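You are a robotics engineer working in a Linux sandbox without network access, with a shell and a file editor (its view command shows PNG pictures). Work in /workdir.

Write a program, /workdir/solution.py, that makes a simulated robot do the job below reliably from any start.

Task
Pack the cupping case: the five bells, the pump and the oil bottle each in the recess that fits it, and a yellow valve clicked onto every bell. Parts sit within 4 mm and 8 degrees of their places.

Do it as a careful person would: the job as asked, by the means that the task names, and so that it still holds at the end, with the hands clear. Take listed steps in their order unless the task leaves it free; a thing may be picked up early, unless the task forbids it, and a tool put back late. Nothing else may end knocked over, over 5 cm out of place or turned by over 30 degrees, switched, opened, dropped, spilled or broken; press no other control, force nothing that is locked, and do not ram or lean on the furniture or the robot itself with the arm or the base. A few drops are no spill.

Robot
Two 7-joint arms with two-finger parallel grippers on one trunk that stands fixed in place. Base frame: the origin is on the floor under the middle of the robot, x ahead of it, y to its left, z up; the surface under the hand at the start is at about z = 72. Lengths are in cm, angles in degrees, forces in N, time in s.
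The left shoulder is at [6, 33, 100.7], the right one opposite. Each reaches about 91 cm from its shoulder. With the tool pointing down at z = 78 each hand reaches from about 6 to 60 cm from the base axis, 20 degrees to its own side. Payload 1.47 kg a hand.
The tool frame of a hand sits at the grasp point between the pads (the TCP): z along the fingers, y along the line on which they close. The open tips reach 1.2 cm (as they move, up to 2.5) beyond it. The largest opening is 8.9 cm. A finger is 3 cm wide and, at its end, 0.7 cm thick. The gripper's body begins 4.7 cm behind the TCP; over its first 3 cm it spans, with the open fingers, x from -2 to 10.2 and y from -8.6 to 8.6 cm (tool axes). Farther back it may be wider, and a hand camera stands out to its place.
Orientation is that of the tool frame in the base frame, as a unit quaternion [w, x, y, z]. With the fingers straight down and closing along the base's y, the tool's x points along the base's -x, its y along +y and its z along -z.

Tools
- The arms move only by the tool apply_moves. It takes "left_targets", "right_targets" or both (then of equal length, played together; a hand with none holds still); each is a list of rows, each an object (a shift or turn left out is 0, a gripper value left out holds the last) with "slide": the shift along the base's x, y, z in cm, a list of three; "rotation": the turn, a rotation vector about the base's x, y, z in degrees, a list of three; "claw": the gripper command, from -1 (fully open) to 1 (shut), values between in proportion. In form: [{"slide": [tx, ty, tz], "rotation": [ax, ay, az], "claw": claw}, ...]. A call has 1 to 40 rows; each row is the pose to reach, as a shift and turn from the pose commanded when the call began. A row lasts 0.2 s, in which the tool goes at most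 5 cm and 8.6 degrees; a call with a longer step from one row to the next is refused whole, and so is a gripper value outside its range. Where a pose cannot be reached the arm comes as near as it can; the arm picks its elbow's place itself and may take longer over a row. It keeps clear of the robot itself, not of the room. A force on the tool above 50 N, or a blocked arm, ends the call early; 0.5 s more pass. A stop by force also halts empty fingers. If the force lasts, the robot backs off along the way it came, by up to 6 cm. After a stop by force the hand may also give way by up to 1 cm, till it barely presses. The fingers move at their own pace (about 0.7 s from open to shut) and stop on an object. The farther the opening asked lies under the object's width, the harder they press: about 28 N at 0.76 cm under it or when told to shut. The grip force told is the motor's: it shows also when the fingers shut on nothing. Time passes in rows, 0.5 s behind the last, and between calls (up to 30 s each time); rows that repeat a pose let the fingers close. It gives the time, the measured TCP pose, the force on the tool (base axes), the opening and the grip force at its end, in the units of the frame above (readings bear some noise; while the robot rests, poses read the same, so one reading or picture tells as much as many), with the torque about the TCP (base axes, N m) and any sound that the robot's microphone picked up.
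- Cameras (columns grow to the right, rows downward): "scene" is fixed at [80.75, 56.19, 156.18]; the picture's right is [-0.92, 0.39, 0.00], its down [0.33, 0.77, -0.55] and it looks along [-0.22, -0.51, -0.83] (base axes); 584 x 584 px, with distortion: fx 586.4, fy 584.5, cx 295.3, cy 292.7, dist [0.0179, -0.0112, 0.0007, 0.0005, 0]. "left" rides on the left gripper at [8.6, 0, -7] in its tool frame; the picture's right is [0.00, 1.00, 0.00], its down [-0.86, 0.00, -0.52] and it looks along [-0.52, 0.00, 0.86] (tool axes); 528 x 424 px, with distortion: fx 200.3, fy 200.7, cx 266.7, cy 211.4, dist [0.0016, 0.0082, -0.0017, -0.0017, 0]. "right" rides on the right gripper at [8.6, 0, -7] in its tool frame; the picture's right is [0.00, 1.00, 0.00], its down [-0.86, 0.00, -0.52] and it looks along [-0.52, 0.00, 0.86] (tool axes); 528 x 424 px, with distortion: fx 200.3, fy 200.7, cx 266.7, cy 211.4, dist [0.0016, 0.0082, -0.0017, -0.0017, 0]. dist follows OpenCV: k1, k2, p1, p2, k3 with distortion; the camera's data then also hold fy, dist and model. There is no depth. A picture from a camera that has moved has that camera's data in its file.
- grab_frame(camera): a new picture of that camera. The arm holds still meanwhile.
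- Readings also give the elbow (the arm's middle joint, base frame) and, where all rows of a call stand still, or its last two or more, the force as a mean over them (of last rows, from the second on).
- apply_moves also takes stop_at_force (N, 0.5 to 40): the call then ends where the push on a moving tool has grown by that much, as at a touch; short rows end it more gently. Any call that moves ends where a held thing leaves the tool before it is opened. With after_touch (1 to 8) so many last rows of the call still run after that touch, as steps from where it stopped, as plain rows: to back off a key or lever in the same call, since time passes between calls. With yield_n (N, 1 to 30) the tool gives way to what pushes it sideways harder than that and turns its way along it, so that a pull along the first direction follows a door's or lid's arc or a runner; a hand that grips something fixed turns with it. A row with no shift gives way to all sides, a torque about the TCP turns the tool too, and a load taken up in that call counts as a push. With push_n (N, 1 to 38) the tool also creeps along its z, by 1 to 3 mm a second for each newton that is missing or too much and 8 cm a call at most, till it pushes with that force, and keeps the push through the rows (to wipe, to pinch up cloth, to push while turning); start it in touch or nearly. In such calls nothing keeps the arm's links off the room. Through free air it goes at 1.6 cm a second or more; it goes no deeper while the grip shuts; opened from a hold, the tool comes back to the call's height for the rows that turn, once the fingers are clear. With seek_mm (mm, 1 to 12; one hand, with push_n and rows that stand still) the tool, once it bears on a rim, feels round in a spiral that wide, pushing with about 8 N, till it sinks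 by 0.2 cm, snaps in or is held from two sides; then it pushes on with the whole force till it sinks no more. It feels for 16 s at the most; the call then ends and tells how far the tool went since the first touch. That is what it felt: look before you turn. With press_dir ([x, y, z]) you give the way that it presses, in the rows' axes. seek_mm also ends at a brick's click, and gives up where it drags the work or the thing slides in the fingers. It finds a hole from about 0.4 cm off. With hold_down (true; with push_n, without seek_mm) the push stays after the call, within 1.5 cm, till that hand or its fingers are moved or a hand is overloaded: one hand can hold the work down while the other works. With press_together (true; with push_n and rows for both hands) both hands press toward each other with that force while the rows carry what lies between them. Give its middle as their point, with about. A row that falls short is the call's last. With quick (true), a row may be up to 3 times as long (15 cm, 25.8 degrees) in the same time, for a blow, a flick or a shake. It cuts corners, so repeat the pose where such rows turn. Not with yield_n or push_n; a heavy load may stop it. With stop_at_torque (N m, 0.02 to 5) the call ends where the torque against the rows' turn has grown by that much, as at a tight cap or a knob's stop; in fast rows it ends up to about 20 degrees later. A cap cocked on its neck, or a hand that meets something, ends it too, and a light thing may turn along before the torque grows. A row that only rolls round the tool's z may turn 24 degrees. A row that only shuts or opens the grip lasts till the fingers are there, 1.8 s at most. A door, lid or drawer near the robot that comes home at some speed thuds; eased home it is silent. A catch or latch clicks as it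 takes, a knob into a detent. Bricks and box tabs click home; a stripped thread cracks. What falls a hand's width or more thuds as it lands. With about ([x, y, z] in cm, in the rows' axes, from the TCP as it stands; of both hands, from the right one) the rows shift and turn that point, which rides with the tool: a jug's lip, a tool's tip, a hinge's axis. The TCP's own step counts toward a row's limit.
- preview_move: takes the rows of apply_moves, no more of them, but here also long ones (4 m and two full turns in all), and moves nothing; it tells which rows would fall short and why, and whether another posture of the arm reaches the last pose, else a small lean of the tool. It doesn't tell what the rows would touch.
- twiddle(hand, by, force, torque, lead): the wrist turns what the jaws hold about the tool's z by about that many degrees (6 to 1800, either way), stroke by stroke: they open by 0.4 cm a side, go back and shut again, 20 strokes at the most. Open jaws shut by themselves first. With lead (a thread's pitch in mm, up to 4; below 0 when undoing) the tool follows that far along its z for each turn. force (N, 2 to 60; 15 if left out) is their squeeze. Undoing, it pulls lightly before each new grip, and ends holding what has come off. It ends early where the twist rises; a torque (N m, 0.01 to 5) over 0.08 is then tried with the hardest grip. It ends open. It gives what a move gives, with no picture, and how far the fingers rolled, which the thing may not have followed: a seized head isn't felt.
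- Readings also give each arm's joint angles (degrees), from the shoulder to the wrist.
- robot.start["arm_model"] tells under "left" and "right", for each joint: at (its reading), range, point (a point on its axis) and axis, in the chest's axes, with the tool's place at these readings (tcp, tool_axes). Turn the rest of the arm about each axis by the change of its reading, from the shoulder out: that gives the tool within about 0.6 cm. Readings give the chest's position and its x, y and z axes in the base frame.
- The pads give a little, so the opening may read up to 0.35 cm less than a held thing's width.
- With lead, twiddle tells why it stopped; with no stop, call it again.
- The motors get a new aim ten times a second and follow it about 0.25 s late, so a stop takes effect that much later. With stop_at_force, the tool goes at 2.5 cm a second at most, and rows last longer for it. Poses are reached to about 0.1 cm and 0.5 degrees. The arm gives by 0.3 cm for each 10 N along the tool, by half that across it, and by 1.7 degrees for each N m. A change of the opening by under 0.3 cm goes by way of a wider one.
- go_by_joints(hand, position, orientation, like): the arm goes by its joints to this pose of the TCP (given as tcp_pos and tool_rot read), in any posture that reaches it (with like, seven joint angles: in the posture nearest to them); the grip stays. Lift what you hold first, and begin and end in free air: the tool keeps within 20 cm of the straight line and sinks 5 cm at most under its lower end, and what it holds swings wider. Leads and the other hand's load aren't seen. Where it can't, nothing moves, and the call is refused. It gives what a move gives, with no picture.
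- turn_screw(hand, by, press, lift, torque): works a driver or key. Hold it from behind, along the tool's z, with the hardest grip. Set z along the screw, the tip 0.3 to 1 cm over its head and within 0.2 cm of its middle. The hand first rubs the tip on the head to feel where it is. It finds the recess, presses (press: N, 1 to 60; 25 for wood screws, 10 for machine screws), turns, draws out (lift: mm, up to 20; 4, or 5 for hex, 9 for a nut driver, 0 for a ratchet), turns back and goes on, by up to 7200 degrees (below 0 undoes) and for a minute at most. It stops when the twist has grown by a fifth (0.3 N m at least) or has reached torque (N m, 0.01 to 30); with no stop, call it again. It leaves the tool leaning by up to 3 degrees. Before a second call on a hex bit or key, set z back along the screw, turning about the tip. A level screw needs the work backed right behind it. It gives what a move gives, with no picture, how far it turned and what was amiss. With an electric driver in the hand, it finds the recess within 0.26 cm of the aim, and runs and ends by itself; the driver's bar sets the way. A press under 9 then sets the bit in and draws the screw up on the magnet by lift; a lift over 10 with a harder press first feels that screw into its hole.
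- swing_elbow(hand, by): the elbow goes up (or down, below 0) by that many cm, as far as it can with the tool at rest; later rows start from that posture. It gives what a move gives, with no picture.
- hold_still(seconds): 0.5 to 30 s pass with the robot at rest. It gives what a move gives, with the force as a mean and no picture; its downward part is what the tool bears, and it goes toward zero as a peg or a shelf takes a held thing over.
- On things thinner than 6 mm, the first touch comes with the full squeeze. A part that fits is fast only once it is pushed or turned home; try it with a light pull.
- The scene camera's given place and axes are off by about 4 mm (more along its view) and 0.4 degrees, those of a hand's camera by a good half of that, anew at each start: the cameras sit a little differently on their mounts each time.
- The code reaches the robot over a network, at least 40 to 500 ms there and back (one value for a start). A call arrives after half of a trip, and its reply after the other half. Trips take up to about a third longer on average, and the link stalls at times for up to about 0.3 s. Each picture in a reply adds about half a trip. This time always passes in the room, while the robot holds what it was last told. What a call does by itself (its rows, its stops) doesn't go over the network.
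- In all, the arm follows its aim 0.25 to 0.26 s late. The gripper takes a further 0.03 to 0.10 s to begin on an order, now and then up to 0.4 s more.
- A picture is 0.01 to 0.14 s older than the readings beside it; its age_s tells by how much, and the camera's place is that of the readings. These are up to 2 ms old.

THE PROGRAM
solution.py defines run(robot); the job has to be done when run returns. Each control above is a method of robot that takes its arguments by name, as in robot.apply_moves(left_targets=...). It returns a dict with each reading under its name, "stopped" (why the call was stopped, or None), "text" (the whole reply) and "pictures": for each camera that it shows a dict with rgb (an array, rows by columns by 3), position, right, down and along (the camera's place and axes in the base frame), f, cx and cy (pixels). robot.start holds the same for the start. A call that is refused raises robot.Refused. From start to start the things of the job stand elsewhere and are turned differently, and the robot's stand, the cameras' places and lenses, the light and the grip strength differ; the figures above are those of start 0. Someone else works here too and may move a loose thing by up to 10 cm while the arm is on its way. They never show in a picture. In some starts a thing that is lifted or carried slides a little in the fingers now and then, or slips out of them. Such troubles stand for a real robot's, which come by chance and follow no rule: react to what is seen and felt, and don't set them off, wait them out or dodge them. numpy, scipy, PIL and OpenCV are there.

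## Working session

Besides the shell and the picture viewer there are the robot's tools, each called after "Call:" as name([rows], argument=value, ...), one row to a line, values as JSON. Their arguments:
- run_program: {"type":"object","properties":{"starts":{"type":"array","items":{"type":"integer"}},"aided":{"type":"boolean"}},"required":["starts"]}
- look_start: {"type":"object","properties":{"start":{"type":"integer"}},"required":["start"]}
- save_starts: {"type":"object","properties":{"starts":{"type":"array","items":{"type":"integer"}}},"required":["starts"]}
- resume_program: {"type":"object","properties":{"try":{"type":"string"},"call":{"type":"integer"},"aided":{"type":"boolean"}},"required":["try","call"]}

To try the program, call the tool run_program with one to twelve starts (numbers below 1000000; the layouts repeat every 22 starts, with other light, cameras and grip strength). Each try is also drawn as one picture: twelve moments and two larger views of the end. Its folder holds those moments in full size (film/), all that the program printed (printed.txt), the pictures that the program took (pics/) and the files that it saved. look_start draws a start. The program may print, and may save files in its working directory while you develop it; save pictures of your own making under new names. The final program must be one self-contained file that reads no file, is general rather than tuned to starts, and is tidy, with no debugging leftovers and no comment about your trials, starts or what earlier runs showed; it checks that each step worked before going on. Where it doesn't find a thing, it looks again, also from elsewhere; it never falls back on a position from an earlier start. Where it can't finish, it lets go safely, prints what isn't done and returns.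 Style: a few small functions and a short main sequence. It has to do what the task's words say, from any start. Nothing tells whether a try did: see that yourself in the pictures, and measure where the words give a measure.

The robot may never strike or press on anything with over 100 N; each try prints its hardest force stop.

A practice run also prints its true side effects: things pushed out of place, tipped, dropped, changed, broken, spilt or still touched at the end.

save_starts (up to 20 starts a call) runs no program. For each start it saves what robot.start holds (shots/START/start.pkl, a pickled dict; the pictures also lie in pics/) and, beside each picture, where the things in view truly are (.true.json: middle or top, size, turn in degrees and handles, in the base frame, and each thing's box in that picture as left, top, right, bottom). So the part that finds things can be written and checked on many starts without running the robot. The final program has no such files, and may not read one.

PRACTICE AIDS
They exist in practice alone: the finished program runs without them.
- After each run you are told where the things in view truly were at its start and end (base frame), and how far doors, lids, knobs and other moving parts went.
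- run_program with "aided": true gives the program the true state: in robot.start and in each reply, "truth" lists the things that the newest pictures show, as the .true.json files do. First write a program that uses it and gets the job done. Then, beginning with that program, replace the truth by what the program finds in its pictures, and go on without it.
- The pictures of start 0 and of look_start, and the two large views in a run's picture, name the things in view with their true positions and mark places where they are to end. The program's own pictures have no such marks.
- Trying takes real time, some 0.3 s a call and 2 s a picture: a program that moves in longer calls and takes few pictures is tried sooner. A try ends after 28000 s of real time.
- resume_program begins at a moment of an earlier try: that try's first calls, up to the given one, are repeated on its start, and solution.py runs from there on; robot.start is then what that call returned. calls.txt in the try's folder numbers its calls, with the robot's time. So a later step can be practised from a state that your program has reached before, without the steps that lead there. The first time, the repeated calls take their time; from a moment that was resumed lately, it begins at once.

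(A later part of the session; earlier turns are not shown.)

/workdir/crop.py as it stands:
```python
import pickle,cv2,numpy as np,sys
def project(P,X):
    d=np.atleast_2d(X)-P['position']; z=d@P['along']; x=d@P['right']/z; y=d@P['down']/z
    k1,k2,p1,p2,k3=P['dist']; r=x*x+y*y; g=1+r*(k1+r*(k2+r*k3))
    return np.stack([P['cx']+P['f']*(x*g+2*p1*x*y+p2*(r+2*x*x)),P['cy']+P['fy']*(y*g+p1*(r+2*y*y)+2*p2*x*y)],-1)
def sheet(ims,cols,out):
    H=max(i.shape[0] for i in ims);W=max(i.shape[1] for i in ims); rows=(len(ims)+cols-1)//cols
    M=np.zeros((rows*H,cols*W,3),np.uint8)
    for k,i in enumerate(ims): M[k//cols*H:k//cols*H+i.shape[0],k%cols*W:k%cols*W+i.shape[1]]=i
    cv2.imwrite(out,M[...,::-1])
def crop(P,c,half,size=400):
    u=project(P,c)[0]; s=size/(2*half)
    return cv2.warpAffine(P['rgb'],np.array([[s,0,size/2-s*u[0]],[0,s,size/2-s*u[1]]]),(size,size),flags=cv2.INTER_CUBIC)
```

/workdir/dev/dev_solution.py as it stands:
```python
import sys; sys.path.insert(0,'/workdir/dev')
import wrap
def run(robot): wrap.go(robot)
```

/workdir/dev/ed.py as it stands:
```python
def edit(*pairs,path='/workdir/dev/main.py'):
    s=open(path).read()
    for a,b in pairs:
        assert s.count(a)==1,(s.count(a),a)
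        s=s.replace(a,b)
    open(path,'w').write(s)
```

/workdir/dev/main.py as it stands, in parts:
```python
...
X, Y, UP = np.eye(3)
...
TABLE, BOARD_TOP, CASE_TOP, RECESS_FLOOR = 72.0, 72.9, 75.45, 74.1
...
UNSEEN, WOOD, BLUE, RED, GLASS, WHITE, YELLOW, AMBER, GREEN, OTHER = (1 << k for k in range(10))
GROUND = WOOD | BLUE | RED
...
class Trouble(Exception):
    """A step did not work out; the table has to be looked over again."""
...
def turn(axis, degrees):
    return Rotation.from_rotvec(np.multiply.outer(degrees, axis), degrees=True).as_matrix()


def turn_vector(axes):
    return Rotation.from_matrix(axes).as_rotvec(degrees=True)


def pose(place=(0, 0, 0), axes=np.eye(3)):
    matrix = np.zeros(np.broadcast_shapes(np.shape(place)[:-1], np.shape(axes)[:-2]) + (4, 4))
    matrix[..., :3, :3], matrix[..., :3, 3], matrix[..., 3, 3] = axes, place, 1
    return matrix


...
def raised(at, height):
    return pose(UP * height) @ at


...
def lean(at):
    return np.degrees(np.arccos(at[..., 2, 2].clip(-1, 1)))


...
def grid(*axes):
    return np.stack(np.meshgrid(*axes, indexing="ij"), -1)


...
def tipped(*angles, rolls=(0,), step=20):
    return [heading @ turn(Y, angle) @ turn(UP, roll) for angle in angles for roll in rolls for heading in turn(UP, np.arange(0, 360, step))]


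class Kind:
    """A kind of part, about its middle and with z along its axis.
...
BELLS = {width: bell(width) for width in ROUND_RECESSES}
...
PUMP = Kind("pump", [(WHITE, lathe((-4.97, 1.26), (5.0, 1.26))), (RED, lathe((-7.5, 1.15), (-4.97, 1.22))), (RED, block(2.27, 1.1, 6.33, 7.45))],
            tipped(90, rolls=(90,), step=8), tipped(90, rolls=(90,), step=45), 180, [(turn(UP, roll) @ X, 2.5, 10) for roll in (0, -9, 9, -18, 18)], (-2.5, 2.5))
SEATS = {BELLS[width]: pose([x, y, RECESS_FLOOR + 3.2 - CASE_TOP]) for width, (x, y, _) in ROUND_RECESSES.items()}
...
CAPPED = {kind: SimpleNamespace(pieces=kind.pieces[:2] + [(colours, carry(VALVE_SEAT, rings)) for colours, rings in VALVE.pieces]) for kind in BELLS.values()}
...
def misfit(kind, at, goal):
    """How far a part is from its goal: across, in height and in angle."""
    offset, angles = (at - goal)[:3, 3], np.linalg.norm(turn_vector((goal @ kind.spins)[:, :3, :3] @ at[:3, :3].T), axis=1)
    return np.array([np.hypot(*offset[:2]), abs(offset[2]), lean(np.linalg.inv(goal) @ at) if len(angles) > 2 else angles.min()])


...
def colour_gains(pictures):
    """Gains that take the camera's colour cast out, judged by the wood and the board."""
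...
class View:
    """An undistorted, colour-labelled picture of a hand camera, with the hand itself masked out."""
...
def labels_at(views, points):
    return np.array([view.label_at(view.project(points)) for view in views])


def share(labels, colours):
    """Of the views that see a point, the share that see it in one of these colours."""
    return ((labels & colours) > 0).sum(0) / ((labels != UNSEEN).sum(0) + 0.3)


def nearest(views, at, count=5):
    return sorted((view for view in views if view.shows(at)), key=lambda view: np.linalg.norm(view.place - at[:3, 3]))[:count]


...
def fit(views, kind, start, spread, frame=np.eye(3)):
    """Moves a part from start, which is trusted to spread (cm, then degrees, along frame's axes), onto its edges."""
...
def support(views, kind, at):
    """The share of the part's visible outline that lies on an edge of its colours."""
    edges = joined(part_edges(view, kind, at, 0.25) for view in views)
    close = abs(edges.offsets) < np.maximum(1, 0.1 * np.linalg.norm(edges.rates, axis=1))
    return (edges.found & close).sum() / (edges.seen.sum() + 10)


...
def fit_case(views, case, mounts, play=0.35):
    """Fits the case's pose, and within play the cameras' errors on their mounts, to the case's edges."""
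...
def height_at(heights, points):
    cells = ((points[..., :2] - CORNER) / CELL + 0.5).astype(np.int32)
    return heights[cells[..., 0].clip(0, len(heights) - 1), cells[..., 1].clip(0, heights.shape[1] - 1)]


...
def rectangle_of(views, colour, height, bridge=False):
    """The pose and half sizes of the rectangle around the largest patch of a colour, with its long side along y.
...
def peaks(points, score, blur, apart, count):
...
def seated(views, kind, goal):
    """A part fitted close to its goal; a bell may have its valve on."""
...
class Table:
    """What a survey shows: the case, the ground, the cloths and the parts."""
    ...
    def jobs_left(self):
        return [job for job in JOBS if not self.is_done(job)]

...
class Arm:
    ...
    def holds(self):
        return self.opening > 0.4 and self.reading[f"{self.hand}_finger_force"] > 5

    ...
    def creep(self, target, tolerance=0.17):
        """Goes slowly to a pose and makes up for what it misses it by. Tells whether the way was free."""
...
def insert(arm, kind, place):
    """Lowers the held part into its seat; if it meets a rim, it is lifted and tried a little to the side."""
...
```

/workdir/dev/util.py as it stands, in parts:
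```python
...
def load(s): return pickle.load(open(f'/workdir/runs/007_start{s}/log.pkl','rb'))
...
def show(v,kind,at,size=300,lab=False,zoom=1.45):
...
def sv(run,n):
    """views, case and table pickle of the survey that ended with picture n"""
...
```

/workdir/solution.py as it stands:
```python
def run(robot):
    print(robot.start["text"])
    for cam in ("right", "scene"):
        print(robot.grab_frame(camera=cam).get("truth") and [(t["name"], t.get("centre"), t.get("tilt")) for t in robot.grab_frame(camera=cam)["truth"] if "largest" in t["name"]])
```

Call:
resume_program(try="024_start902366", call=69, aided=true)

```text
start 902366: the program ran to its end; ended at 159 s after 4 calls; force stops 0; side effects: none; picture: runs/025_start902366/film.png
truly, at the start (base frame, cm): largest cupping bell middle [84.0, -20.1, 75.2], turned -102.0 degrees; large cupping bell middle [70.4, 26.6, 76.1], turned 168.0 degrees; medium cupping bell middle [53.8, 26.2, 76.1], turned 90.0 degrees; small cupping bell middle [49.0, -18.0, 76.1], turned -14.0 degrees; smallest cupping bell middle [58.4, -16.6, 76.1], turned 149.0 degrees; cupping pump middle [49.8, 10.5, 74.1], turned -88.0 degrees; mugwort oil bottle middle [73.2, 39.2, 73.3], turned 76.0 degrees; cupping valve middle [65.8, -17.3, 74.1], turned 139.0 degrees; cupping valve middle [36.0, 12.2, 73.2], turned 133.0 degrees; cupping valve middle [72.9, -16.1, 74.1], turned -88.0 degrees; cupping valve middle [51.9, 21.6, 74.1], turned -180.0 degrees; cupping valve middle [40.5, 24.1, 73.2], turned 33.0 degrees; green t-shirt middle [58.9, -36.0, 74.6]; cupping case middle [67.5, 6.0, 74.2], turned -90.0 degrees; cupping work board middle [63.5, 6.0, 72.4], turned -90.0 degrees; yellow t-shirt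 middle [59.6, 50.4, 75.0]
truly, at the end (base frame, cm): largest cupping bell middle [84.7, 15.9, 74.6], turned -4.0 degrees; large cupping bell middle [70.4, 26.6, 76.1], turned 168.0 degrees; medium cupping bell middle [53.8, 26.2, 76.1], turned 90.0 degrees; smallest cupping bell middle [58.4, -16.6, 76.1], turned 149.0 degrees; cupping pump middle [49.8, 10.5, 74.1], turned -88.0 degrees; mugwort oil bottle middle [73.2, 39.2, 73.3], turned 76.0 degrees; cupping valve middle [65.8, -17.3, 74.1], turned 139.0 degrees; cupping valve middle [36.0, 12.2, 73.2], turned 133.0 degrees; cupping valve middle [40.8, -5.5, 73.2], turned -54.0 degrees; cupping valve middle [51.9, 21.6, 74.1], turned -180.0 degrees; cupping valve middle [40.5, 24.1, 73.2], turned 33.0 degrees; cupping case middle [67.5, 6.0, 74.2], turned -90.0 degrees; cupping work board middle [63.5, 6.0, 72.4], turned -90.0 degrees; flat batteries drawer middle [97.7, 18.8, 102.4], slid to 0.0 (shut 0.0, open 9.0); spare pegs drawer middle [97.7, 9.6, 102.4], slid to 0.0 (shut 0.0, open 9.0); yellow t-shirt middle [59.6, 50.4, 75.0]
truly, parts that move: flat batteries drawer slides from 0 (shut) to 90 (open) mm: 0 at the start, 0 to 0 on the way, 0 at the end; spare pegs drawer slides from 0 (shut) to 90 (open) mm: 0 at the start, 0 to 0 on the way, 0 at the end; rubber bands drawer slides from 0 (shut) to 90 (open) mm: 0 at the start, 0 to 0 on the way, 0 at the end; odds and ends drawer slides from 0 (shut) to 90 (open) mm: 0 at the start, 0 to 0 on the way, 0 at the end
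time_s: 157.6
left_tcp_pos: [39.96, 40.03, 100.24]
left_tool_rot: [0.0, 0.996, 0.0, 0.091]
left_ft_force: [-0.3, -0.3, 0.4]
left_moment: [0.03, -0.01, -0.03]
left_width: 8.89
left_finger_force: 0.4
left_joint angles: [-8.9, -33.8, -3.6, 144.3, 0.2, 59.3, -12.2]
left_elbow: [-5.84, 31.55, 127.86]
right_tcp_pos: [71.47, 14.64, 85.19]
right_tool_rot: [-0.086, 0.908, 0.246, 0.329]
right_ft_force: [-1.1, -1.1, 0.3]
right_moment: [0.0, -0.01, 0.01]
right_width: 4.47
right_finger_force: 0.2
right_joint angles: [28.4, 56.3, 11.0, 68.4, -33.4, 18.4, 29.3]
right_elbow: [29.75, -19.22, 112.78]
right joints allow a turn about the tool's z of: [190.0, -220.0]
chest position: [0.0, -0.0, 100.7]
chest axes: [[1.0, 0.0, 0.0], [0.0, 1.0, 0.0], [0.0, 0.0, 1.0]]
[('largest cupping bell', [75.8, 16.0, 78.3], 105)]
[('largest cupping bell', [87.6, 16.8, 74.6], 136)]
```

```bash
cd /workdir; python - <<'EOF'
import sys; sys.path.insert(0,'dev')
from ed import edit
edit(('''    ends = [(UP, 6.4, 360), (-UP, 6.4, 360)] * (width < 3.5)
    return Kind(f"{width} cm bell", pieces, [np.eye(3), *tipped(14, step=90), *tipped(91, 111)], [np.eye(3), *tipped(91, step=45)], 15, [(Y, width - 0.1, 5), *ends], (-2.7, 0.2))
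''','''    ends, on_its_neck = [(UP, 6.4, 360), (-UP, 6.4, 360)] * (width < 3.5), 85 + 8.7 * width
    rests = [np.eye(3), *tipped(14, step=90), *tipped(91, on_its_neck)]
    return Kind(f"{width} cm bell", pieces, rests, [np.eye(3), *tipped(91, step=45)], 15, [(Y, width - 0.1, 5), *ends], (-2.7, 0.2))
'''),
('''            arm.creep(raised(aim, entry - 0.2), 0.12)
''','''            arm.creep(raised(aim, entry - 0.2), 0.12)
        if not arm.holds():
            raise Trouble(f"the {kind.name} slipped out of the fingers")
'''))
EOF
cp dev/dev_solution.py solution.py
```

```text
(no output)
```

Call:
resume_program(try="024_start902366", call=76, aided=true)

```text
start 902366: the program ran to its end; ended at 2599 s after 1112 calls; force stops 0; side effects: none; picture: runs/026_start902366/film.png
truly, at the start (base frame, cm): largest cupping bell middle [84.0, -20.1, 75.2], turned -102.0 degrees; large cupping bell middle [70.4, 26.6, 76.1], turned 168.0 degrees; medium cupping bell middle [53.8, 26.2, 76.1], turned 90.0 degrees; small cupping bell middle [49.0, -18.0, 76.1], turned -14.0 degrees; smallest cupping bell middle [58.4, -16.6, 76.1], turned 149.0 degrees; cupping pump middle [49.8, 10.5, 74.1], turned -88.0 degrees; mugwort oil bottle middle [73.2, 39.2, 73.3], turned 76.0 degrees; cupping valve middle [65.8, -17.3, 74.1], turned 139.0 degrees; cupping valve middle [36.0, 12.2, 73.2], turned 133.0 degrees; cupping valve middle [72.9, -16.1, 74.1], turned -88.0 degrees; cupping valve middle [51.9, 21.6, 74.1], turned -180.0 degrees; cupping valve middle [40.5, 24.1, 73.2], turned 33.0 degrees; green t-shirt middle [58.9, -36.0, 74.6]; cupping case middle [67.5, 6.0, 74.2], turned -90.0 degrees; cupping work board middle [63.5, 6.0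, 72.4], turned -90.0 degrees; yellow t-shirt middle [59.6, 50.4, 75.0]
truly, at the end (base frame, cm): largest cupping bell middle [71.8, 14.9, 77.3], turned -118.0 degrees; large cupping bell middle [72.4, 5.5, 77.3], turned 138.0 degrees; medium cupping bell middle [72.4, -3.5, 77.3], turned 37.0 degrees; small cupping bell middle [64.6, 16.0, 77.3], turned 18.0 degrees; smallest cupping bell middle [65.0, 8.4, 77.6], turned 164.0 degrees; cupping pump middle [60.4, 5.5, 75.3], turned -90.0 degrees; mugwort oil bottle middle [65.7, -4.1, 77.3], turned -90.0 degrees; cupping valve middle [71.8, 14.9, 80.7], turned 159.0 degrees; cupping valve middle [72.4, 5.5, 80.7], turned 152.0 degrees; cupping valve middle [72.4, -3.5, 80.6], turned -70.0 degrees; cupping valve middle [64.6, 16.0, 80.6], turned 175.0 degrees; cupping valve middle [64.5, 7.5, 80.7], turned -2.0 degrees; green t-shirt middle [58.9, -36.0, 74.6]; yellow t-shirt middle [59.6, 50.4, 75.0]
truly, parts that move: flat batteries drawer slides from 0 (shut) to 90 (open) mm: 0 at the start, 0 to 0 on the way, 0 at the end; spare pegs drawer slides from 0 (shut) to 90 (open) mm: 0 at the start, 0 to 0 on the way, 0 at the end; rubber bands drawer slides from 0 (shut) to 90 (open) mm: 0 at the start, 0 to 0 on the way, 0 at the end; odds and ends drawer slides from 0 (shut) to 90 (open) mm: 0 at the start, 0 to 0 on the way, 0 at the end
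Looking again: the fingers did not close on the 5.8 cm bell.
Looking again: the 5.8 cm bell does not go in.
Looking again: the fingers did not close on the 5.8 cm bell.
Looking again: the 5.8 cm bell does not go in.
Looking again: no loose 3.0 cm bell is in sight.
Looking again: no loose 3.0 cm bell is in sight.
Looking again: no loose 3.0 cm bell is in sight.
Looking again: no loose 3.0 cm bell is in sight.
Looking again: no loose 3.0 cm bell is in sight.
Looking again: no loose 3.0 cm bell is in sight.
Looking again: no loose 3.0 cm bell is in sight.
Looking again: no loose 3.0 cm bell is in sight.
Looking again: no loose 3.0 cm bell is in sight.
Looking again: no loose 3.0 cm bell is in sight.
Not done: 3.0 cm bell into its recess; valve onto the 3.0 cm bell
pictures 249 calls 1112 robot 2599 s real 2588 s
```

```bash
cd /workdir; grep -v '^      #\|picture' runs/026_start902366/log.txt | grep -v 'valve \[\|  case' | grep -i '5.8\|PRINT\|3.0 cm\|SURVEY' | cut -c1-260 | head -90
```

```text
SURVEY case [67.46  5.98 75.45] [-0. -0. -0.] [array([-0.07,  0.22, -0.15,  0.11,  0.03,  0.06]), array([ 0.  , -0.01,  0.4 , -0.08,  0.04,  0.09])] real 65
    3.0 cm bell [ 58.36 -16.66  76.07] t0 ERR [-0.04 -0.06 -0.03] true t0 y149.0 s0.86
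    5.8 cm bell [72.89 15.1  76.88] t109 ERR [-0.01 -0.   -0.02] true t108 y-91.0 s0.84
   left: ['5.8 cm bell into its recess', '5.1 cm bell into its recess', '4.4 cm bell into its recess', '3.7 cm bell into its recess', '3.0 cm bell into its recess', 'pump into its recess', 'oil bottle into its recess', 'valve onto the 5.8 cm bell', 'valve onto
PLAN 5.8 cm bell [72.89 15.1  76.88] t109  left w 5.7 [ 71.2  14.9 78.7] ti   6 ro -1 tw  20 re 57 -> [ 39.5   5.7 76.0] ti  24 ro  0 tw -50 re 30 STAGE
  seen 5.8 cm bell [72.87 15.11 76.94] t107 ERR [-0.03  0.01  0.04] true t108 y-91.0 s0.86
  in hand 5.8 cm bell [39.58  6.5  83.4 ] t91 ERR [-0.02 -0.    0.  ] true t91 y-179.0 moved [ 0.02  0.   -0.01] [ 0.03  0.19 -0.12] s0.84 | expected 5.8 cm bell [39.58  6.51 83.39] t91 ERR [-0.02  0.01 -0.01] true t91 y-179.0 s0.85
  seen 5.8 cm bell [38.64  1.44 75.17] t0 ERR [-0.06  0.24  0.57] true t136 y166.0 s0.45
PLAN 5.8 cm bell [38.64  1.44 75.17] t0  left w 5.7 [ 39.0   1.1 76.1] ti  20 ro  0 tw  -3 re 29 -> [ 72.1  14.8 78.3] ti  20 ro  0 tw   0 re 52 5.8 cm bell into its recess
  seen 5.8 cm bell [38.39  1.71 75.18] t1 ERR [-0.31  0.51  0.58] true t136 y166.0 s0.28
PRINT Looking again: the fingers did not close on the 5.8 cm bell.
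SURVEY case [67.46  5.99 75.45] [-0.   -0.   -0.01] [array([-0.04,  0.19, -0.16,  0.04, -0.03,  0.07]), array([ 0.02,  0.01,  0.39, -0.03, -0.  ,  0.08])] real 198
    5.8 cm bell [38.49  0.99 74.59] t136 ERR [-0.01 -0.01 -0.01] true t135 y166.0 s0.90
    3.0 cm bell [ 58.33 -16.65  76.07] t0 ERR [-0.07 -0.05 -0.03] true t0 y149.0 s0.85
   left: ['5.8 cm bell into its recess', '5.1 cm bell into its recess', '4.4 cm bell into its recess', '3.7 cm bell into its recess', '3.0 cm bell into its recess', 'pump into its recess', 'oil bottle into its recess', 'valve onto the 5.8 cm bell', 'valve onto
PLAN 5.8 cm bell [38.49  0.99 74.59] t136  left w 5.7 [ 38.3   1.4 75.9] ti   0 ro  0 tw -26 re 37 -> [ 39.8   4.7 75.4] ti  43 ro  0 tw -50 re 28 STAGE
  seen 5.8 cm bell [38.49  1.   74.6 ] t136 ERR [-0.01 -0.   -0.  ] true t135 y166.0 s0.85
  in hand 5.8 cm bell [40.32  5.97 83.6 ] t90 ERR [0.02 0.07 0.1 ] true t90 y180.0 moved [ 0.07  0.01 -0.06] [-0.13  0.99  0.13] s0.81 | expected 5.8 cm bell [40.32  5.98 83.51] t91 ERR [0.02 0.08 0.01] true t90 y180.0 s0.82
  seen 5.8 cm bell [39.78  3.45 74.83] t90 ERR [-0.02  0.05  0.13] true t91 y179.0 s0.86
PLAN 5.8 cm bell [39.78  3.45 74.83] t90  left w 5.7 [ 39.8   2.6 75.7] ti -35 ro  0 tw -47 re 48 -> [ 70.8  15.1 78.1] ti  55 ro  0 tw   0 re 40 5.8 cm bell into its recess
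  seen 5.8 cm bell [39.76  3.34 74.84] t90 ERR [-0.04 -0.06  0.14] true t91 y179.0 s0.80
  in hand 5.8 cm bell [69.73 15.45 84.23] t27 ERR [-0.47  0.05  0.43] true t45 y-70.0 moved [ 0.67 -0.    0.84] [  0.06 -26.64   0.16] s0.60 | expected 5.8 cm bell [68.69 15.72 84.17] t0 ERR [-1.51  0.32  0.37] true t45 y-70.0 s0.31
  insert 5.8 cm bell [69.62 15.47 77.2 ]
PRINT Looking again: the 5.8 cm bell does not go in.
SURVEY case [67.46  5.98 75.45] [-0.    0.    0.04] [array([-0.1 ,  0.23, -0.16,  0.1 ,  0.06,  0.08]), array([-0.03, -0.06,  0.39, -0.2 ,  0.06,  0.03])] real 464
    3.0 cm bell [ 58.37 -16.64  76.07] t0 ERR [-0.03 -0.04 -0.03] true t0 y149.0 s0.89
    5.8 cm bell [38.8   5.65 74.59] t135 ERR [-1.    1.45 -0.01] true t136 y144.0 s0.38
   left: ['5.8 cm bell into its recess', '5.1 cm bell into its recess', '4.4 cm bell into its recess', '3.7 cm bell into its recess', '3.0 cm bell into its recess', 'pump into its recess', 'oil bottle into its recess', 'valve onto the 5.8 cm bell', 'valve onto
PLAN 3.7 cm bell [ 48.96 -18.04  76.07] t0  left w 3.6 [ 49.2 -18.3 77.3] ti  20 ro  0 tw   0 re 51 -> [ 64.9  15.8 78.5] ti  20 ro  0 tw   1 re 45 3.7 cm bell into its recess
  insert 3.7 cm bell [64.78 15.83 78.51]
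PLAN 3.0 cm bell [ 58.37 -16.64  76.07] t0  right w 2.9 [ 58.7 -16.5 77.4] ti  19 ro  0 tw  -2 re 39 -> [ 65.5   9.2 78.6] ti  19 ro  0 tw  -5 re 56 3.0 cm bell into its recess
  seen 3.0 cm bell [ 58.34 -16.65  76.08] t0 ERR [-0.06 -0.05 -0.02] true t0 y149.0 s0.83
  in hand 3.0 cm bell [62.81  7.45 84.24] t1 ERR [-0.09 -0.05  0.04] true t0 y163.0 moved [-0.03  0.02 -0.05] [ 0.05 -0.52  0.03] s0.84 | expected 3.0 cm bell [62.83  7.49 84.2 ] t0 ERR [-0.07 -0.01 -0.  ] true t0 y163.0 s0.75
  insert 3.0 cm bell [65.53  9.14 78.46]
  seated 3.0 cm bell [65.19  9.   77.3 ] t0 ERR [-0.01 -0.    0.  ] true t0 y164.0 off [-0.04  0.06  0.  ] s0.77
  seated 3.0 cm bell [65.22  9.   77.3 ] t0 ERR [-0.08 -0.   -0.  ] true t0 y164.0 off [-0.04  0.05 -0.  ] s0.62
PLAN 5.8 cm bell [38.8   5.65 74.59] t135  right w 5.7 [ 39.3   5.3 75.7] ti  50 ro  0 tw -82 re 45 -> [ 41.1   0.9 75.2] ti   6 ro  0 tw  91 re 41 STAGE
  seen 5.8 cm bell [38.82  5.63 74.6 ] t136 ERR [-0.98  1.43 -0.  ] true t136 y144.0 s0.35
PRINT Looking again: the fingers did not close on the 5.8 cm bell.
SURVEY case [67.51  5.99 75.45] [-0.   -0.   -0.04] [array([-0.06,  0.26, -0.14,  0.23,  0.01,  0.08]), array([ 0.05,  0.02,  0.41,  0.01, -0.09,  0.12])] real 1007
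    5.8 cm bell [39.68  4.01 74.6 ] t135 ERR [-0.02  0.01 -0.  ] true t135 y145.0 s0.92
    3.0 cm bell [65.31  9.03 77.3 ] t0 ERR [ 0.01 -0.07  0.  ] true t0 y164.0 s0.79
   left: ['5.8 cm bell into its recess', 'valve onto the 5.8 cm bell']
PLAN 5.8 cm bell [39.68  4.01 74.6 ] t135  left w 5.7 [ 39.7   4.5 75.9] ti   4 ro  0 tw -49 re 35 -> [ 41.0   0.0 75.4] ti  48 ro  0 tw  43 re 30 STAGE
  seen 5.8 cm bell [39.7   4.03 74.6 ] t136 ERR [-0.    0.03 -0.  ] true t135 y145.0 s0.86
  in hand 5.8 cm bell [39.2   0.04 83.54] t89 ERR [-0.1   0.04  0.04] true t90 y-90.0 moved [ 0.05  0.   -0.08] [-0.11  1.3   0.11] s0.83 | expected 5.8 cm bell [39.22  0.04 83.45] t90 ERR [-0.08  0.04 -0.05] true t90 y-90.0 s0.72
  seen 5.8 cm bell [43.03 -0.06 75.71] t93 ERR [-0.77 -0.06  1.11] true t127 y-121.0 s0.33
PLAN 5.8 cm bell [43.03 -0.06 75.71] t93  left w 5.7 [ 43.5  -0.1 76.9] ti -22 ro  0 tw  40 re 49 -> [ 71.7  16.1 77.8] ti  70 ro  0 tw -75 re 60 5.8 cm bell into its recess
  seen 5.8 cm bell [43.88 -0.04 74.79] t93 ERR [ 0.08 -0.04  0.19] true t127 y-121.0 s0.41
PLAN 5.8 cm bell [43.88 -0.04 74.79] t93  left w 5.7 [ 44.4  -0.0 76.0] ti -22 ro  0 tw  39 re 50 -> [ 71.7  16.1 77.8] ti  70 ro  0 tw -75 re 60 5.8 cm bell into its recess
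  seen 5.8 cm bell [43.79 -0.02 74.62] t126 ERR [-0.01 -0.02  0.02] true t127 y-121.0 s0.85
PLAN 5.8 cm bell [43.79 -0.02 74.62] t126  left w 5.7 [ 42.9  -0.1 76.0] ti -11 ro -3 tw  40 re 46 -> [ 41.2   1.1 75.4] ti  24 ro  0 tw  -2 re 30 STAGE
  seen 5.8 cm bell [43.79 -0.05 74.63] t126 ERR [-0.01 -0.05  0.03] true t127 y-121.0 s0.85
  in hand 5.8 cm bell [40.36  1.99 83.63] t91 ERR [-0.04 -0.01  0.03] true t93 y-137.0 moved [ 0.01  0.   -0.01] [ 0.17 -0.05 -0.36] s0.85 | expected 5.8 cm bell [40.35  2.   83.62] t91 ERR [-0.05  0.    0.02] true t93 y-137.0 s0.87
  seen 5.8 cm bell [41.99 -1.75 74.88] t153 ERR [-1.11  1.15  0.28] true t136 y169.0 s0.54
PLAN 5.8 cm bell [41.99 -1.75 74.88] t153  right w 5.7 [ 42.0  -1.9 76.1] ti  -8 ro  1 tw  78 re 40 -> [ 41.1   0.0 75.3] ti  53 ro  0 tw -43 re 30 STAGE
  seen 5.8 cm bell [41.47 -2.53 75.06] t154 ERR [-1.63  0.37  0.46] true t136 y169.0 s0.26
PLAN 5.8 cm bell [41.47 -2.53 75.06] t154  right w 5.7 [ 41.3  -2.5 76.6] ti  58 ro -1 tw -82 re 42 -> [ 42.2   1.3 75.7] ti  -3 ro  0 tw  46 re 43 STAGE
  seen 5.8 cm bell [41.37 -2.49 76.76] t33 ERR [-1.73  0.41  2.16] true t136 y169.0 s0.52
PLAN 5.8 cm bell [41.37 -2.49 76.76] t33  right w 5.7 [ 40.7  -2.3 77.5] ti  58 ro -1 tw -61 re 33 -> [ 71.5  14.8 78.3] ti  24 ro  0 tw  -6 re 63 5.8 cm bell into its recess
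  seen 5.8 cm bell [41.23 -2.47 76.76] t38 ERR [-1.87  0.43  2.16] true t136 y169.0 s0.52
  in hand 5.8 cm bell [69.19 13.51 86.42] t0 ERR [-0.11 -0.19  2.92] true t174 y-145.0 moved [0.02 0.   0.03] [ 0.06 -0.36  0.07] s0.49 | expected 5.8 cm bell [69.16 13.5  86.43] t0 ERR [-0.14 -0.2   2.93] true t174 y-145.0 s0.48
  insert 5.8 cm bell [71.49 14.83 78.35]
PRINT Looking again: the 5.8 cm bell does not go in.
SURVEY case [67.52  6.   75.45] [-0.    0.    0.03] [array([-0.09,  0.21, -0.15,  0.1 ,  0.03,  0.06]), array([-0.02, -0.  ,  0.42, -0.04,  0.08,  0.05])] real 1386
    5.8 cm bell [41.91 -1.74 74.6 ] t136 ERR [-0.09 -0.04  0.  ] true t136 y-168.0 s0.84
   left: ['5.8 cm bell into its recess', '3.0 cm bell into its recess', 'valve onto the 5.8 cm bell', 'valve onto the 3.0 cm bell']
PRINT Looking again: no loose 3.0 cm bell is in sight.
SURVEY case [67.49  5.97 75.45] [-0.  0. -0.] [array([-0.02,  0.24, -0.14,  0.11, -0.01,  0.07]), array([-0.01,  0.02,  0.39, -0.05,  0.06,  0.07])] real 1460
    3.7 cm bell [64.52 15.88 77.29] t0 ERR [-0.08 -0.12 -0.01] true t0 y18.0 s0.81
    5.8 cm bell [41.88 -1.7  74.6 ] t136 ERR [-0.12  0.   -0.  ] true t136 y-168.0 s0.80
   left: ['5.8 cm bell into its recess', '3.0 cm bell into its recess', 'valve onto the 5.8 cm bell', 'valve onto the 3.0 cm bell']
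PRINT Looking again: no loose 3.0 cm bell is in sight.
SURVEY case [67.53  6.02 75.45] [-0.   -0.   -0.03] [array([-0.05,  0.24, -0.15,  0.17, -0.07,  0.07]), array([ 0.02, -0.01,  0.4 , -0.  , -0.07,  0.03])] real 1552
    3.7 cm bell [64.54 15.89 77.3 ] t0 ERR [-0.06 -0.11 -0.  ] true t0 y18.0 s0.86
    5.8 cm bell [41.9  -1.69 74.6 ] t136 ERR [-0.1   0.01  0.  ] true t136 y-168.0 s0.85
   left: ['5.8 cm bell into its recess', '3.0 cm bell into its recess', 'valve onto the 5.8 cm bell', 'valve onto the 3.0 cm bell']
PRINT Looking again: no loose 3.0 cm bell is in sight.
SURVEY case [67.51  6.   75.45] [-0.   -0.   -0.01] [array([-0.03,  0.3 , -0.14,  0.28, -0.03,  0.05]), array([ 0.  ,  0.  ,  0.4 , -0.06,  0.  ,  0.07])] real 1655
    5.8 cm bell [41.88 -1.71 74.6 ] t136 ERR [-0.12 -0.01  0.  ] true t136 y-168.0 s0.84
   left: ['5.8 cm bell into its recess', '3.0 cm bell into its recess', 'valve onto the 5.8 cm bell', 'valve onto the 3.0 cm bell']
PRINT Looking again: no loose 3.0 cm bell is in sight.
SURVEY case [67.51  5.98 75.45] [-0.   -0.   -0.01] [array([-0.02,  0.22, -0.13,  0.12, -0.05,  0.08]), array([-0.  ,  0.  ,  0.42, -0.06,  0.05,  0.09])] real 1747
    5.8 cm bell [41.9  -1.72 74.6 ] t136 ERR [-0.1  -0.02 -0.  ] true t136 y-168.0 s0.84
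   left: ['5.8 cm bell into its recess', '3.0 cm bell into its recess', 'valve onto the 5.8 cm bell', 'valve onto the 3.0 cm bell']
PLAN 5.8 cm bell [41.9  -1.72 74.6 ] t136  left w 5.7 [ 41.2  -1.2 76.3] ti   0 ro  0 tw  10 re 41 -> [ 40.2   0.0 75.4] ti  43 ro  0 tw  43 re 30 STAGE
  seen 5.8 cm bell [41.9  -1.72 74.61] t137 ERR [-0.1  -0.02  0.01] true t136 y-168.0 s0.82
  in hand 5.8 cm bell [39.17 -0.03 83.68] t90 ERR [-0.03 -0.03 -0.02] true t91 y-90.0 moved [ 0.04  0.02 -0.08] [-0.36  0.93  0.4 ] s0.78 | expected 5.8 cm bell [39.21 -0.01 83.6 ] t91 ERR [ 0.01 -0.01 -0.1 ] true t91 y-90.0 s0.74
  seen 5.8 cm bell [44.05 -0.5  74.83] t91 ERR [ 0.25 -0.    0.13] true t128 y-138.0 s0.35
PLAN 5.8 cm bell [44.05 -0.5  74.83] t91  left w 5.7 [ 44.7  -0.4 76.1] ti -26 ro  0 tw  45 re 51 -> [ 71.7  16.1 77.9] ti  65 ro  0 tw -75 re 59 5.8 cm bell into its recess
```

```bash
cd /workdir; ls runs/*/log.txt | sed 's/_start.*//' | uniq -c; cat > dev/st.py <<'EOF'
import re,glob,sys,numpy as np,collections
rows=collections.defaultdict(list)
for f in sorted(glob.glob('/workdir/runs/*/log.txt')):
    if f.split('/')[3][:3]<sys.argv[1]: continue
    for l in open(f):
        m=re.match(r'\s+(seen|in hand|seated)?\s*(\S.*?) \[[^\]]*\] t(\d+) ERR \[([^\]]*)\] true t(\d+) .*?s(-?\d\.\d\d)',l)
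        if not m or 'NOT SEEN' in l: continue
        what,name,t,err,tt,s=m.groups(); err=np.linalg.norm(np.array(err.split(),float))
        name='bell' if 'bell' in name else name
        rows[(what or 'survey',name)].append((float(s),err,abs(int(t)-int(tt)),f.split('/')[3]))
for k,v in sorted(rows.items()):
    good=np.array([r[0] for r in v if r[1]<0.4 and r[2]<12]); bad=[r for r in v if not(r[1]<0.4 and r[2]<12)]
    print(k,len(good),'good pct 0,1,5,25,50:',np.percentile(good,[0,1,5,25,50]).round(2),'bad',len(bad),sorted([(r[0],round(r[1],1),r[2]) for r in bad])[-12:])
EOF
python dev/st.py 014 | sed 's/np.float64//g'
```

```text
      1 runs/009
      4 runs/010
      8 runs/011
     10 runs/012
      5 runs/014
      2 runs/017
      4 runs/018
     11 runs/019
      1 runs/026
('in hand', 'bell') 133 good pct 0,1,5,25,50: [0.7  0.7  0.78 0.84 0.86] bad 2 [(0.49, (2.9), 174), (0.6, (0.6), 18)]
('in hand', 'oil bottle') 18 good pct 0,1,5,25,50: [0.55 0.55 0.56 0.6  0.64] bad 0 []
('in hand', 'pump') 16 good pct 0,1,5,25,50: [0.62 0.63 0.65 0.68 0.7 ] bad 0 []
('in hand', 'valve') 113 good pct 0,1,5,25,50: [0.32 0.32 0.35 0.5  0.57] bad 2 [(0.28, (0.5), 126), (0.62, (0.7), 0)]
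('seated', 'bell') 220 good pct 0,1,5,25,50: [0.14 0.59 0.68 0.76 0.81] bad 0 []
('seated', 'oil bottle') 16 good pct 0,1,5,25,50: [0.6  0.61 0.63 0.71 0.73] bad 0 []
('seated', 'pump') 15 good pct 0,1,5,25,50: [0.56 0.56 0.57 0.66 0.74] bad 1 [(0.77, (0.4), 19)]
('seated', 'valve') 99 good pct 0,1,5,25,50: [0.36 0.38 0.52 0.66 0.69] bad 6 [(0.0, (8.2), 0), (0.0, (8.6), 0), (0.0, (11.0), 0), (0.42, (0.3), 14), (0.48, (0.2), 15), (0.6, (0.3), 14)]
('seen', 'bell') 155 good pct 0,1,5,25,50: [0.65 0.73 0.77 0.82 0.84] bad 10 [(0.26, (1.7), 18), (0.28, (0.8), 135), (0.33, (1.4), 34), (0.35, (0.3), 37), (0.35, (1.7), 0), (0.41, (0.2), 34), (0.45, (0.6), 136), (0.52, (2.8), 103), (0.52, (2.9), 98), (0.54, (1.6), 17)]
('seen', 'oil bottle') 21 good pct 0,1,5,25,50: [0.51 0.52 0.54 0.59 0.72] bad 0 []
('seen', 'pump') 18 good pct 0,1,5,25,50: [0.73 0.74 0.76 0.82 0.85] bad 0 []
('seen', 'valve') 128 good pct 0,1,5,25,50: [0.37 0.41 0.47 0.6  0.65] bad 2 [(0.4, (0.3), 126), (0.41, (0.3), 126)]
('survey', 'bell') 368 good pct 0,1,5,25,50: [0.64 0.72 0.76 0.81 0.85] bad 1 [(0.38, (1.8), 1)]
('survey', 'oil bottle') 76 good pct 0,1,5,25,50: [0.54 0.59 0.62 0.67 0.71] bad 0 []
('survey', 'pump') 76 good pct 0,1,5,25,50: [0.55 0.57 0.63 0.68 0.76] bad 0 []
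('survey', 'valve') 375 good pct 0,1,5,25,50: [0.38 0.48 0.56 0.72 0.8 ] bad 5 [(0.53, (0.5), 90), (0.54, (0.3), 126), (0.55, (0.3), 126), (0.64, (0.3), 126), (0.73, (0.1), 12)]
```

```bash
cd /workdir; grep -v '^      #' runs/026_start902366/log.txt | grep -B1 'SURVEY' | grep picture | tr '\n' ' '; ls runs/026_start902366/views | grep table | tr '\n' ' '; grep -n 'seen 5.8' -B1 runs/026_start902366/log.txt | grep -v '^--' | cut -c1-130; nproc
```

```text
    picture 13     picture 29     picture 46     picture 92     picture 116     picture 128     picture 140     picture 152     picture 164     picture 186     picture 201     picture 213     picture 225     picture 237     picture 249 table013.pkl table029.pkl table046.pkl table092.pkl table116.pkl table128.pkl table140.pkl table152.pkl table164.pkl table186.pkl table201.pkl table213.pkl table225.pkl table237.pkl table249.pkl 48-    picture 14
49:  seen 5.8 cm bell [72.87 15.11 76.94] t107 ERR [-0.03  0.01  0.04] true t108 y-91.0 s0.86
66-    picture 16
67:  seen 5.8 cm bell [38.64  1.44 75.17] t0 ERR [-0.06  0.24  0.57] true t136 y166.0 s0.45
74-    picture 17
75:  seen 5.8 cm bell [38.39  1.71 75.18] t1 ERR [-0.31  0.51  0.58] true t136 y166.0 s0.28
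128-    picture 30
129:  seen 5.8 cm bell [38.49  1.   74.6 ] t136 ERR [-0.01 -0.   -0.  ] true t135 y166.0 s0.85
146-    picture 32
147:  seen 5.8 cm bell [39.78  3.45 74.83] t90 ERR [-0.02  0.05  0.13] true t91 y179.0 s0.86
152-    picture 33
153:  seen 5.8 cm bell [39.76  3.34 74.84] t90 ERR [-0.04 -0.06  0.14] true t91 y179.0 s0.80
616-    picture 80
617:  seen 5.8 cm bell [38.82  5.63 74.6 ] t136 ERR [-0.98  1.43 -0.  ] true t136 y144.0 s0.35
671-    picture 93
672:  seen 5.8 cm bell [39.7   4.03 74.6 ] t136 ERR [-0.    0.03 -0.  ] true t135 y145.0 s0.86
689-    picture 95
690:  seen 5.8 cm bell [43.03 -0.06 75.71] t93 ERR [-0.77 -0.06  1.11] true t127 y-121.0 s0.33
695-    picture 96
696:  seen 5.8 cm bell [43.88 -0.04 74.79] t93 ERR [ 0.08 -0.04  0.19] true t127 y-121.0 s0.41
699-    picture 97
700:  seen 5.8 cm bell [43.79 -0.02 74.62] t126 ERR [-0.01 -0.02  0.02] true t127 y-121.0 s0.85
704-    picture 98
705:  seen 5.8 cm bell [43.79 -0.05 74.63] t126 ERR [-0.01 -0.05  0.03] true t127 y-121.0 s0.85
722-    picture 100
723:  seen 5.8 cm bell [41.99 -1.75 74.88] t153 ERR [-1.11  1.15  0.28] true t136 y169.0 s0.54
728-    picture 101
729:  seen 5.8 cm bell [41.47 -2.53 75.06] t154 ERR [-1.63  0.37  0.46] true t136 y169.0 s0.26
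733-    picture 102
734:  seen 5.8 cm bell [41.37 -2.49 76.76] t33 ERR [-1.73  0.41  2.16] true t136 y169.0 s0.52
752-    picture 103
753:  seen 5.8 cm bell [41.23 -2.47 76.76] t38 ERR [-1.87  0.43  2.16] true t136 y169.0 s0.52
1036-    picture 165
1037:  seen 5.8 cm bell [41.9  -1.72 74.61] t137 ERR [-0.1  -0.02  0.01] true t136 y-168.0 s0.82
1054-    picture 167
1055:  seen 5.8 cm bell [44.05 -0.5  74.83] t91 ERR [ 0.25 -0.    0.13] true t128 y-138.0 s0.35
1060-    picture 168
1061:  seen 5.8 cm bell [43.84 -0.57 74.68] t127 ERR [ 0.04 -0.07 -0.02] true t128 y-138.0 s0.86
1064-    picture 169
1065:  seen 5.8 cm bell [43.77 -0.56 74.64] t128 ERR [-0.03 -0.06 -0.06] true t128 y-138.0 s0.83
1083-    picture 171
1084:  seen 5.8 cm bell [41.99 -0.28 74.84] t90 ERR [-0.01 -0.08 -0.06] true t91 y-92.0 s0.83
1091-    picture 172
1092:  seen 5.8 cm bell [42.02 -0.27 74.9 ] t90 ERR [ 0.02 -0.07 -0.  ] true t91 y-92.0 s0.89
2
```

```bash
cd /workdir; cat > dev/t30.py <<'EOF'
from util import *
R='026_start902366'
V,case=sv(R,116)
t=[t for v in V for t in v.truth if 'smallest' in t['name']][0]; print(t)
at=pose(t['centre']); near=nearest(V,at)
K=BELLS[3.0]
t0=time.time(); T=Table(V,case); print(time.time()-t0)
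for p in T.parts: print(p.kind.name,p.at[:3,3],round(lean(p.at)),round(p.score,2))
points = grid(np.arange(26, case[0, 3] + 31, 0.5), case[1, 3] + np.arange(-52, 52, 0.5), TABLE + np.arange(0.25, 10.5, 0.5))
labels=labels_at(V,points); solid=(share(labels, GROUND) < 0.3)& (points[..., 2] > height_at(T.floor, points))
print(np.array(list(peaks(points,share(labels,GLASS)*solid,0.8,4,8))))
best=None
for shape in (K,CAPPED[K]):
  for rest in [np.eye(3),*tipped(14,step=90)]:
    f=fit(near,shape,pose((case@SEATS[K])[:3,3],rest),[1,1,1,15,15,15]); s=support(near,shape,f); print(shape is K,f[:3,3],lean(f).round(),round(s,2))
    if best is None or s>best[0]: best=(s,f)
ims=[show(v,K,best[1],lab=l) for l in (False,True) for v in near]
cv2.imwrite('/workdir/v/a.png',np.vstack([np.hstack(ims[:5]),np.hstack(ims[5:])])[...,::-1])
EOF
cd dev && python t30.py
```

```text
{'name': 'smallest cupping bell', 'centre': [65.0, 8.3, 77.6], 'size': [3.0, 3.0, 6.4], 'yaw': 164.0, 'tilt': 19, 'foot_top_z': [74.0, 81.2]}
20.84080219268799
valve [72.3   5.49 80.78] 1 0.91
5.1 cm bell [72.32  5.49 77.3 ] 0 0.88
valve [64.55 15.92 80.66] 1 0.88
valve [72.28 -3.44 80.79] 0 0.85
5.8 cm bell [41.91 -1.74 74.6 ] 136 0.84
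3.7 cm bell [64.54 15.92 77.29] 0 0.83
valve [64.41  7.34 80.84] 17 0.81
4.4 cm bell [72.31 -3.47 77.31] 0 0.81
valve [ 65.77 -17.37  74.15] 0 0.77
pump [60.37  5.41 75.34] 90 0.73
oil bottle [65.66 -4.04 77.35] 0 0.68
[[42.   -1.5  74.75]
 [72.5  -3.5  75.75]
 [71.5   5.5  76.75]
 [38.5  -3.   73.25]
 [64.5  16.   76.25]
 [43.   -1.   78.75]
 [65.5   9.   76.25]
 [71.   -2.   79.25]]
True [65.32  8.9  76.38] 4.0 0.26
True [65.32  8.8  76.79] 7.0 0.26
True [65.32  8.88 76.3 ] 4.0 0.3
True [65.29  8.91 76.26] 8.0 0.21
True [65.14  8.6  76.88] 13.0 0.26
False [65.16  8.64 76.69] 13.0 0.26
False [65.18  8.6  76.92] 13.0 0.24
False [65.28  8.81 76.79] 7.0 0.17
False [64.96  8.37 77.27] 18.0 0.63
False [64.92  8.27 77.59] 18.0 0.8
```

View /workdir/v/a.png

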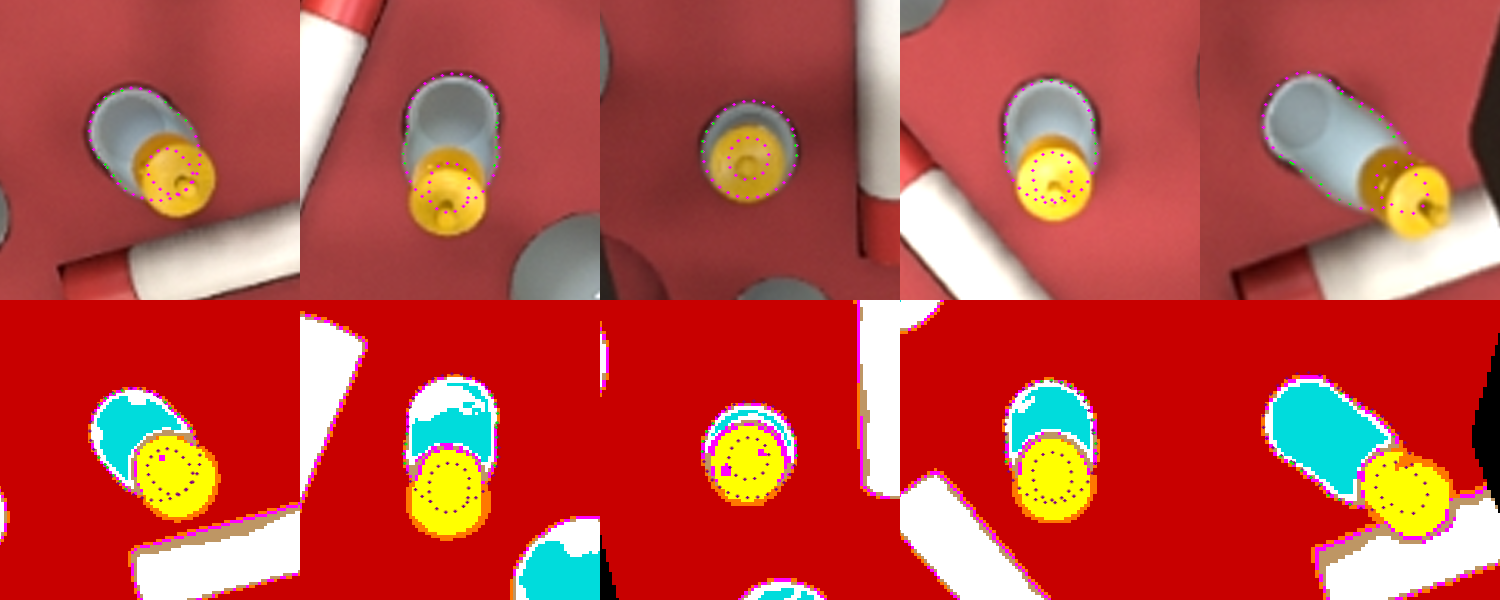

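```bash
cd /workdir; cat >> dev/util.py <<'EOF'
import json,os
from PIL import Image
def pic(run,n,opening=8.88):
    f=glob.glob(f'/workdir/runs/{run}/pics/{n:03d}_*.json')[0]; P=json.load(open(f)); P['rgb']=np.array(Image.open(f[:-4]+'png').convert('RGB'))
    cam=pose(P['position'],np.array([P[a] for a in('right','down','along')]).T)
    P['hand']=f.split('_')[-1][:-5]; P['opening']=opening; P['tool']=cam@np.linalg.inv(pose([8.6,0,-7],np.array([[0,1,0],[-.856,0,-.517],[-.517,0,.856]]).T)); return P
def numbers(run): return sorted(int(os.path.basename(f).split('_')[0]) for f in glob.glob(f'/workdir/runs/{run}/pics/*.json'))[3:]
def resurvey(run,ns):
    P=[pic(run,n) for n in ns]; V=[]
    for h in('left','right'):
        ps=[p for p in P if p['hand']==h]; g=colour_gains(ps); V+=[View(p,g,np.zeros(6)) for p in ps]
    z={'left':np.zeros(6),'right':np.zeros(6)}; rough=rectangle_of(V,RED,CASE_TOP)[0]
    case=max((fit_case(V,s,z,.001) for s in(rough,rough@pose(axes=turn(UP,180)))),key=lambda f:f[2])[0]
    return V,fit_case(V,case,z)[0]
EOF
cat > dev/t31.py <<'EOF'
from util import *
R='024_start902366'; N=numbers(R)
V,case=resurvey(R,N[-12:]); T=Table(V,case); print(case[:3,3],turn_vector(case[:3,:3]))
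for p in T.parts: print(p.kind.name,p.at[:3,3],round(lean(p.at)),round(p.score,2))
p=[p for p in T.parts if p.kind is PUMP][0]; print(misfit(PUMP,p.at,case@SEATS[PUMP]),(case@SEATS[PUMP])[:3,3])
s=seated(nearest(V,case@SEATS[PUMP]),PUMP,case@SEATS[PUMP]); print(s.score,misfit(PUMP,s.at,case@SEATS[PUMP]))
print([j.name for j in T.jobs_left()])
EOF
cd dev; python t31.py; cd ..; grep -h 'in hand' runs/01[2-9]*/log.txt | grep -v NOT | python -c "
import sys,re,numpy as np
r=[]
for l in sys.stdin:
    m=re.search(r'in hand (.*?) \[.*moved \[(.*?)\] \[(.*?)\]',l)
    if m: r.append((round(np.linalg.norm(np.array(m[3].split(),float)),1),round(np.linalg.norm(np.array(m[2].split(),float)),2),m[1]))
print(len(r),[(float(a),float(b),c) for a,b,c in sorted(r)[-12:]]); print([(float(a),float(b),c) for a,b,c in sorted(r,key=lambda x:x[1])[-12:]])"
```

```text
[67.33  6.06 75.45] [-0.    0.    0.58]
valve [64.31 15.99 80.72] 1 0.93
5.8 cm bell [38.7  -1.29 74.6 ] 136 0.91
valve [72.06  5.58 80.82] 1 0.91
4.4 cm bell [72.26 -3.44 77.31] 0 0.89
5.1 cm bell [72.1   5.58 77.31] 0 0.88
3.7 cm bell [64.31 15.99 77.3 ] 0 0.88
valve [72.25 -3.4  80.72] 1 0.86
valve [65.12  9.05 80.78] 2 0.85
valve [51.86 21.56 74.15] 0 0.77
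3.0 cm bell [65.12  9.06 77.31] 0 0.73
pump [60.2   5.44 75.23] 90 0.73
oil bottle [65.57 -4.03 77.3 ] 0 0.71
[0.07 0.12 2.68] [60.14  5.48 75.35]
0.7262773722627737 [0.08 0.01 0.39]
['5.8 cm bell into its recess', 'valve onto the 5.8 cm bell']
394 [(1.3, 0.07, '4.4 cm bell'), (1.3, 0.09, '5.1 cm bell'), (1.4, 0.02, '3.7 cm bell'), (1.4, 0.07, '5.1 cm bell'), (1.4, 0.09, '4.4 cm bell'), (1.4, 0.19, 'oil bottle'), (1.5, 0.08, '5.8 cm bell'), (1.7, 0.17, '3.7 cm bell'), (1.8, 0.03, 'oil bottle'), (1.8, 0.07, '5.8 cm bell'), (4.1, 1.16, 'oil bottle'), (5.3, 0.66, 'valve')]
[(0.3, 0.13, 'valve'), (0.3, 0.13, '5.1 cm bell'), (0.2, 0.13, '5.8 cm bell'), (0.3, 0.14, 'valve'), (0.9, 0.15, 'pump'), (0.2, 0.16, 'valve'), (1.7, 0.17, '3.7 cm bell'), (1.4, 0.19, 'oil bottle'), (0.4, 0.23, '5.8 cm bell'), (0.2, 0.64, 'valve'), (5.3, 0.66, 'valve'), (4.1, 1.16, 'oil bottle')]
```

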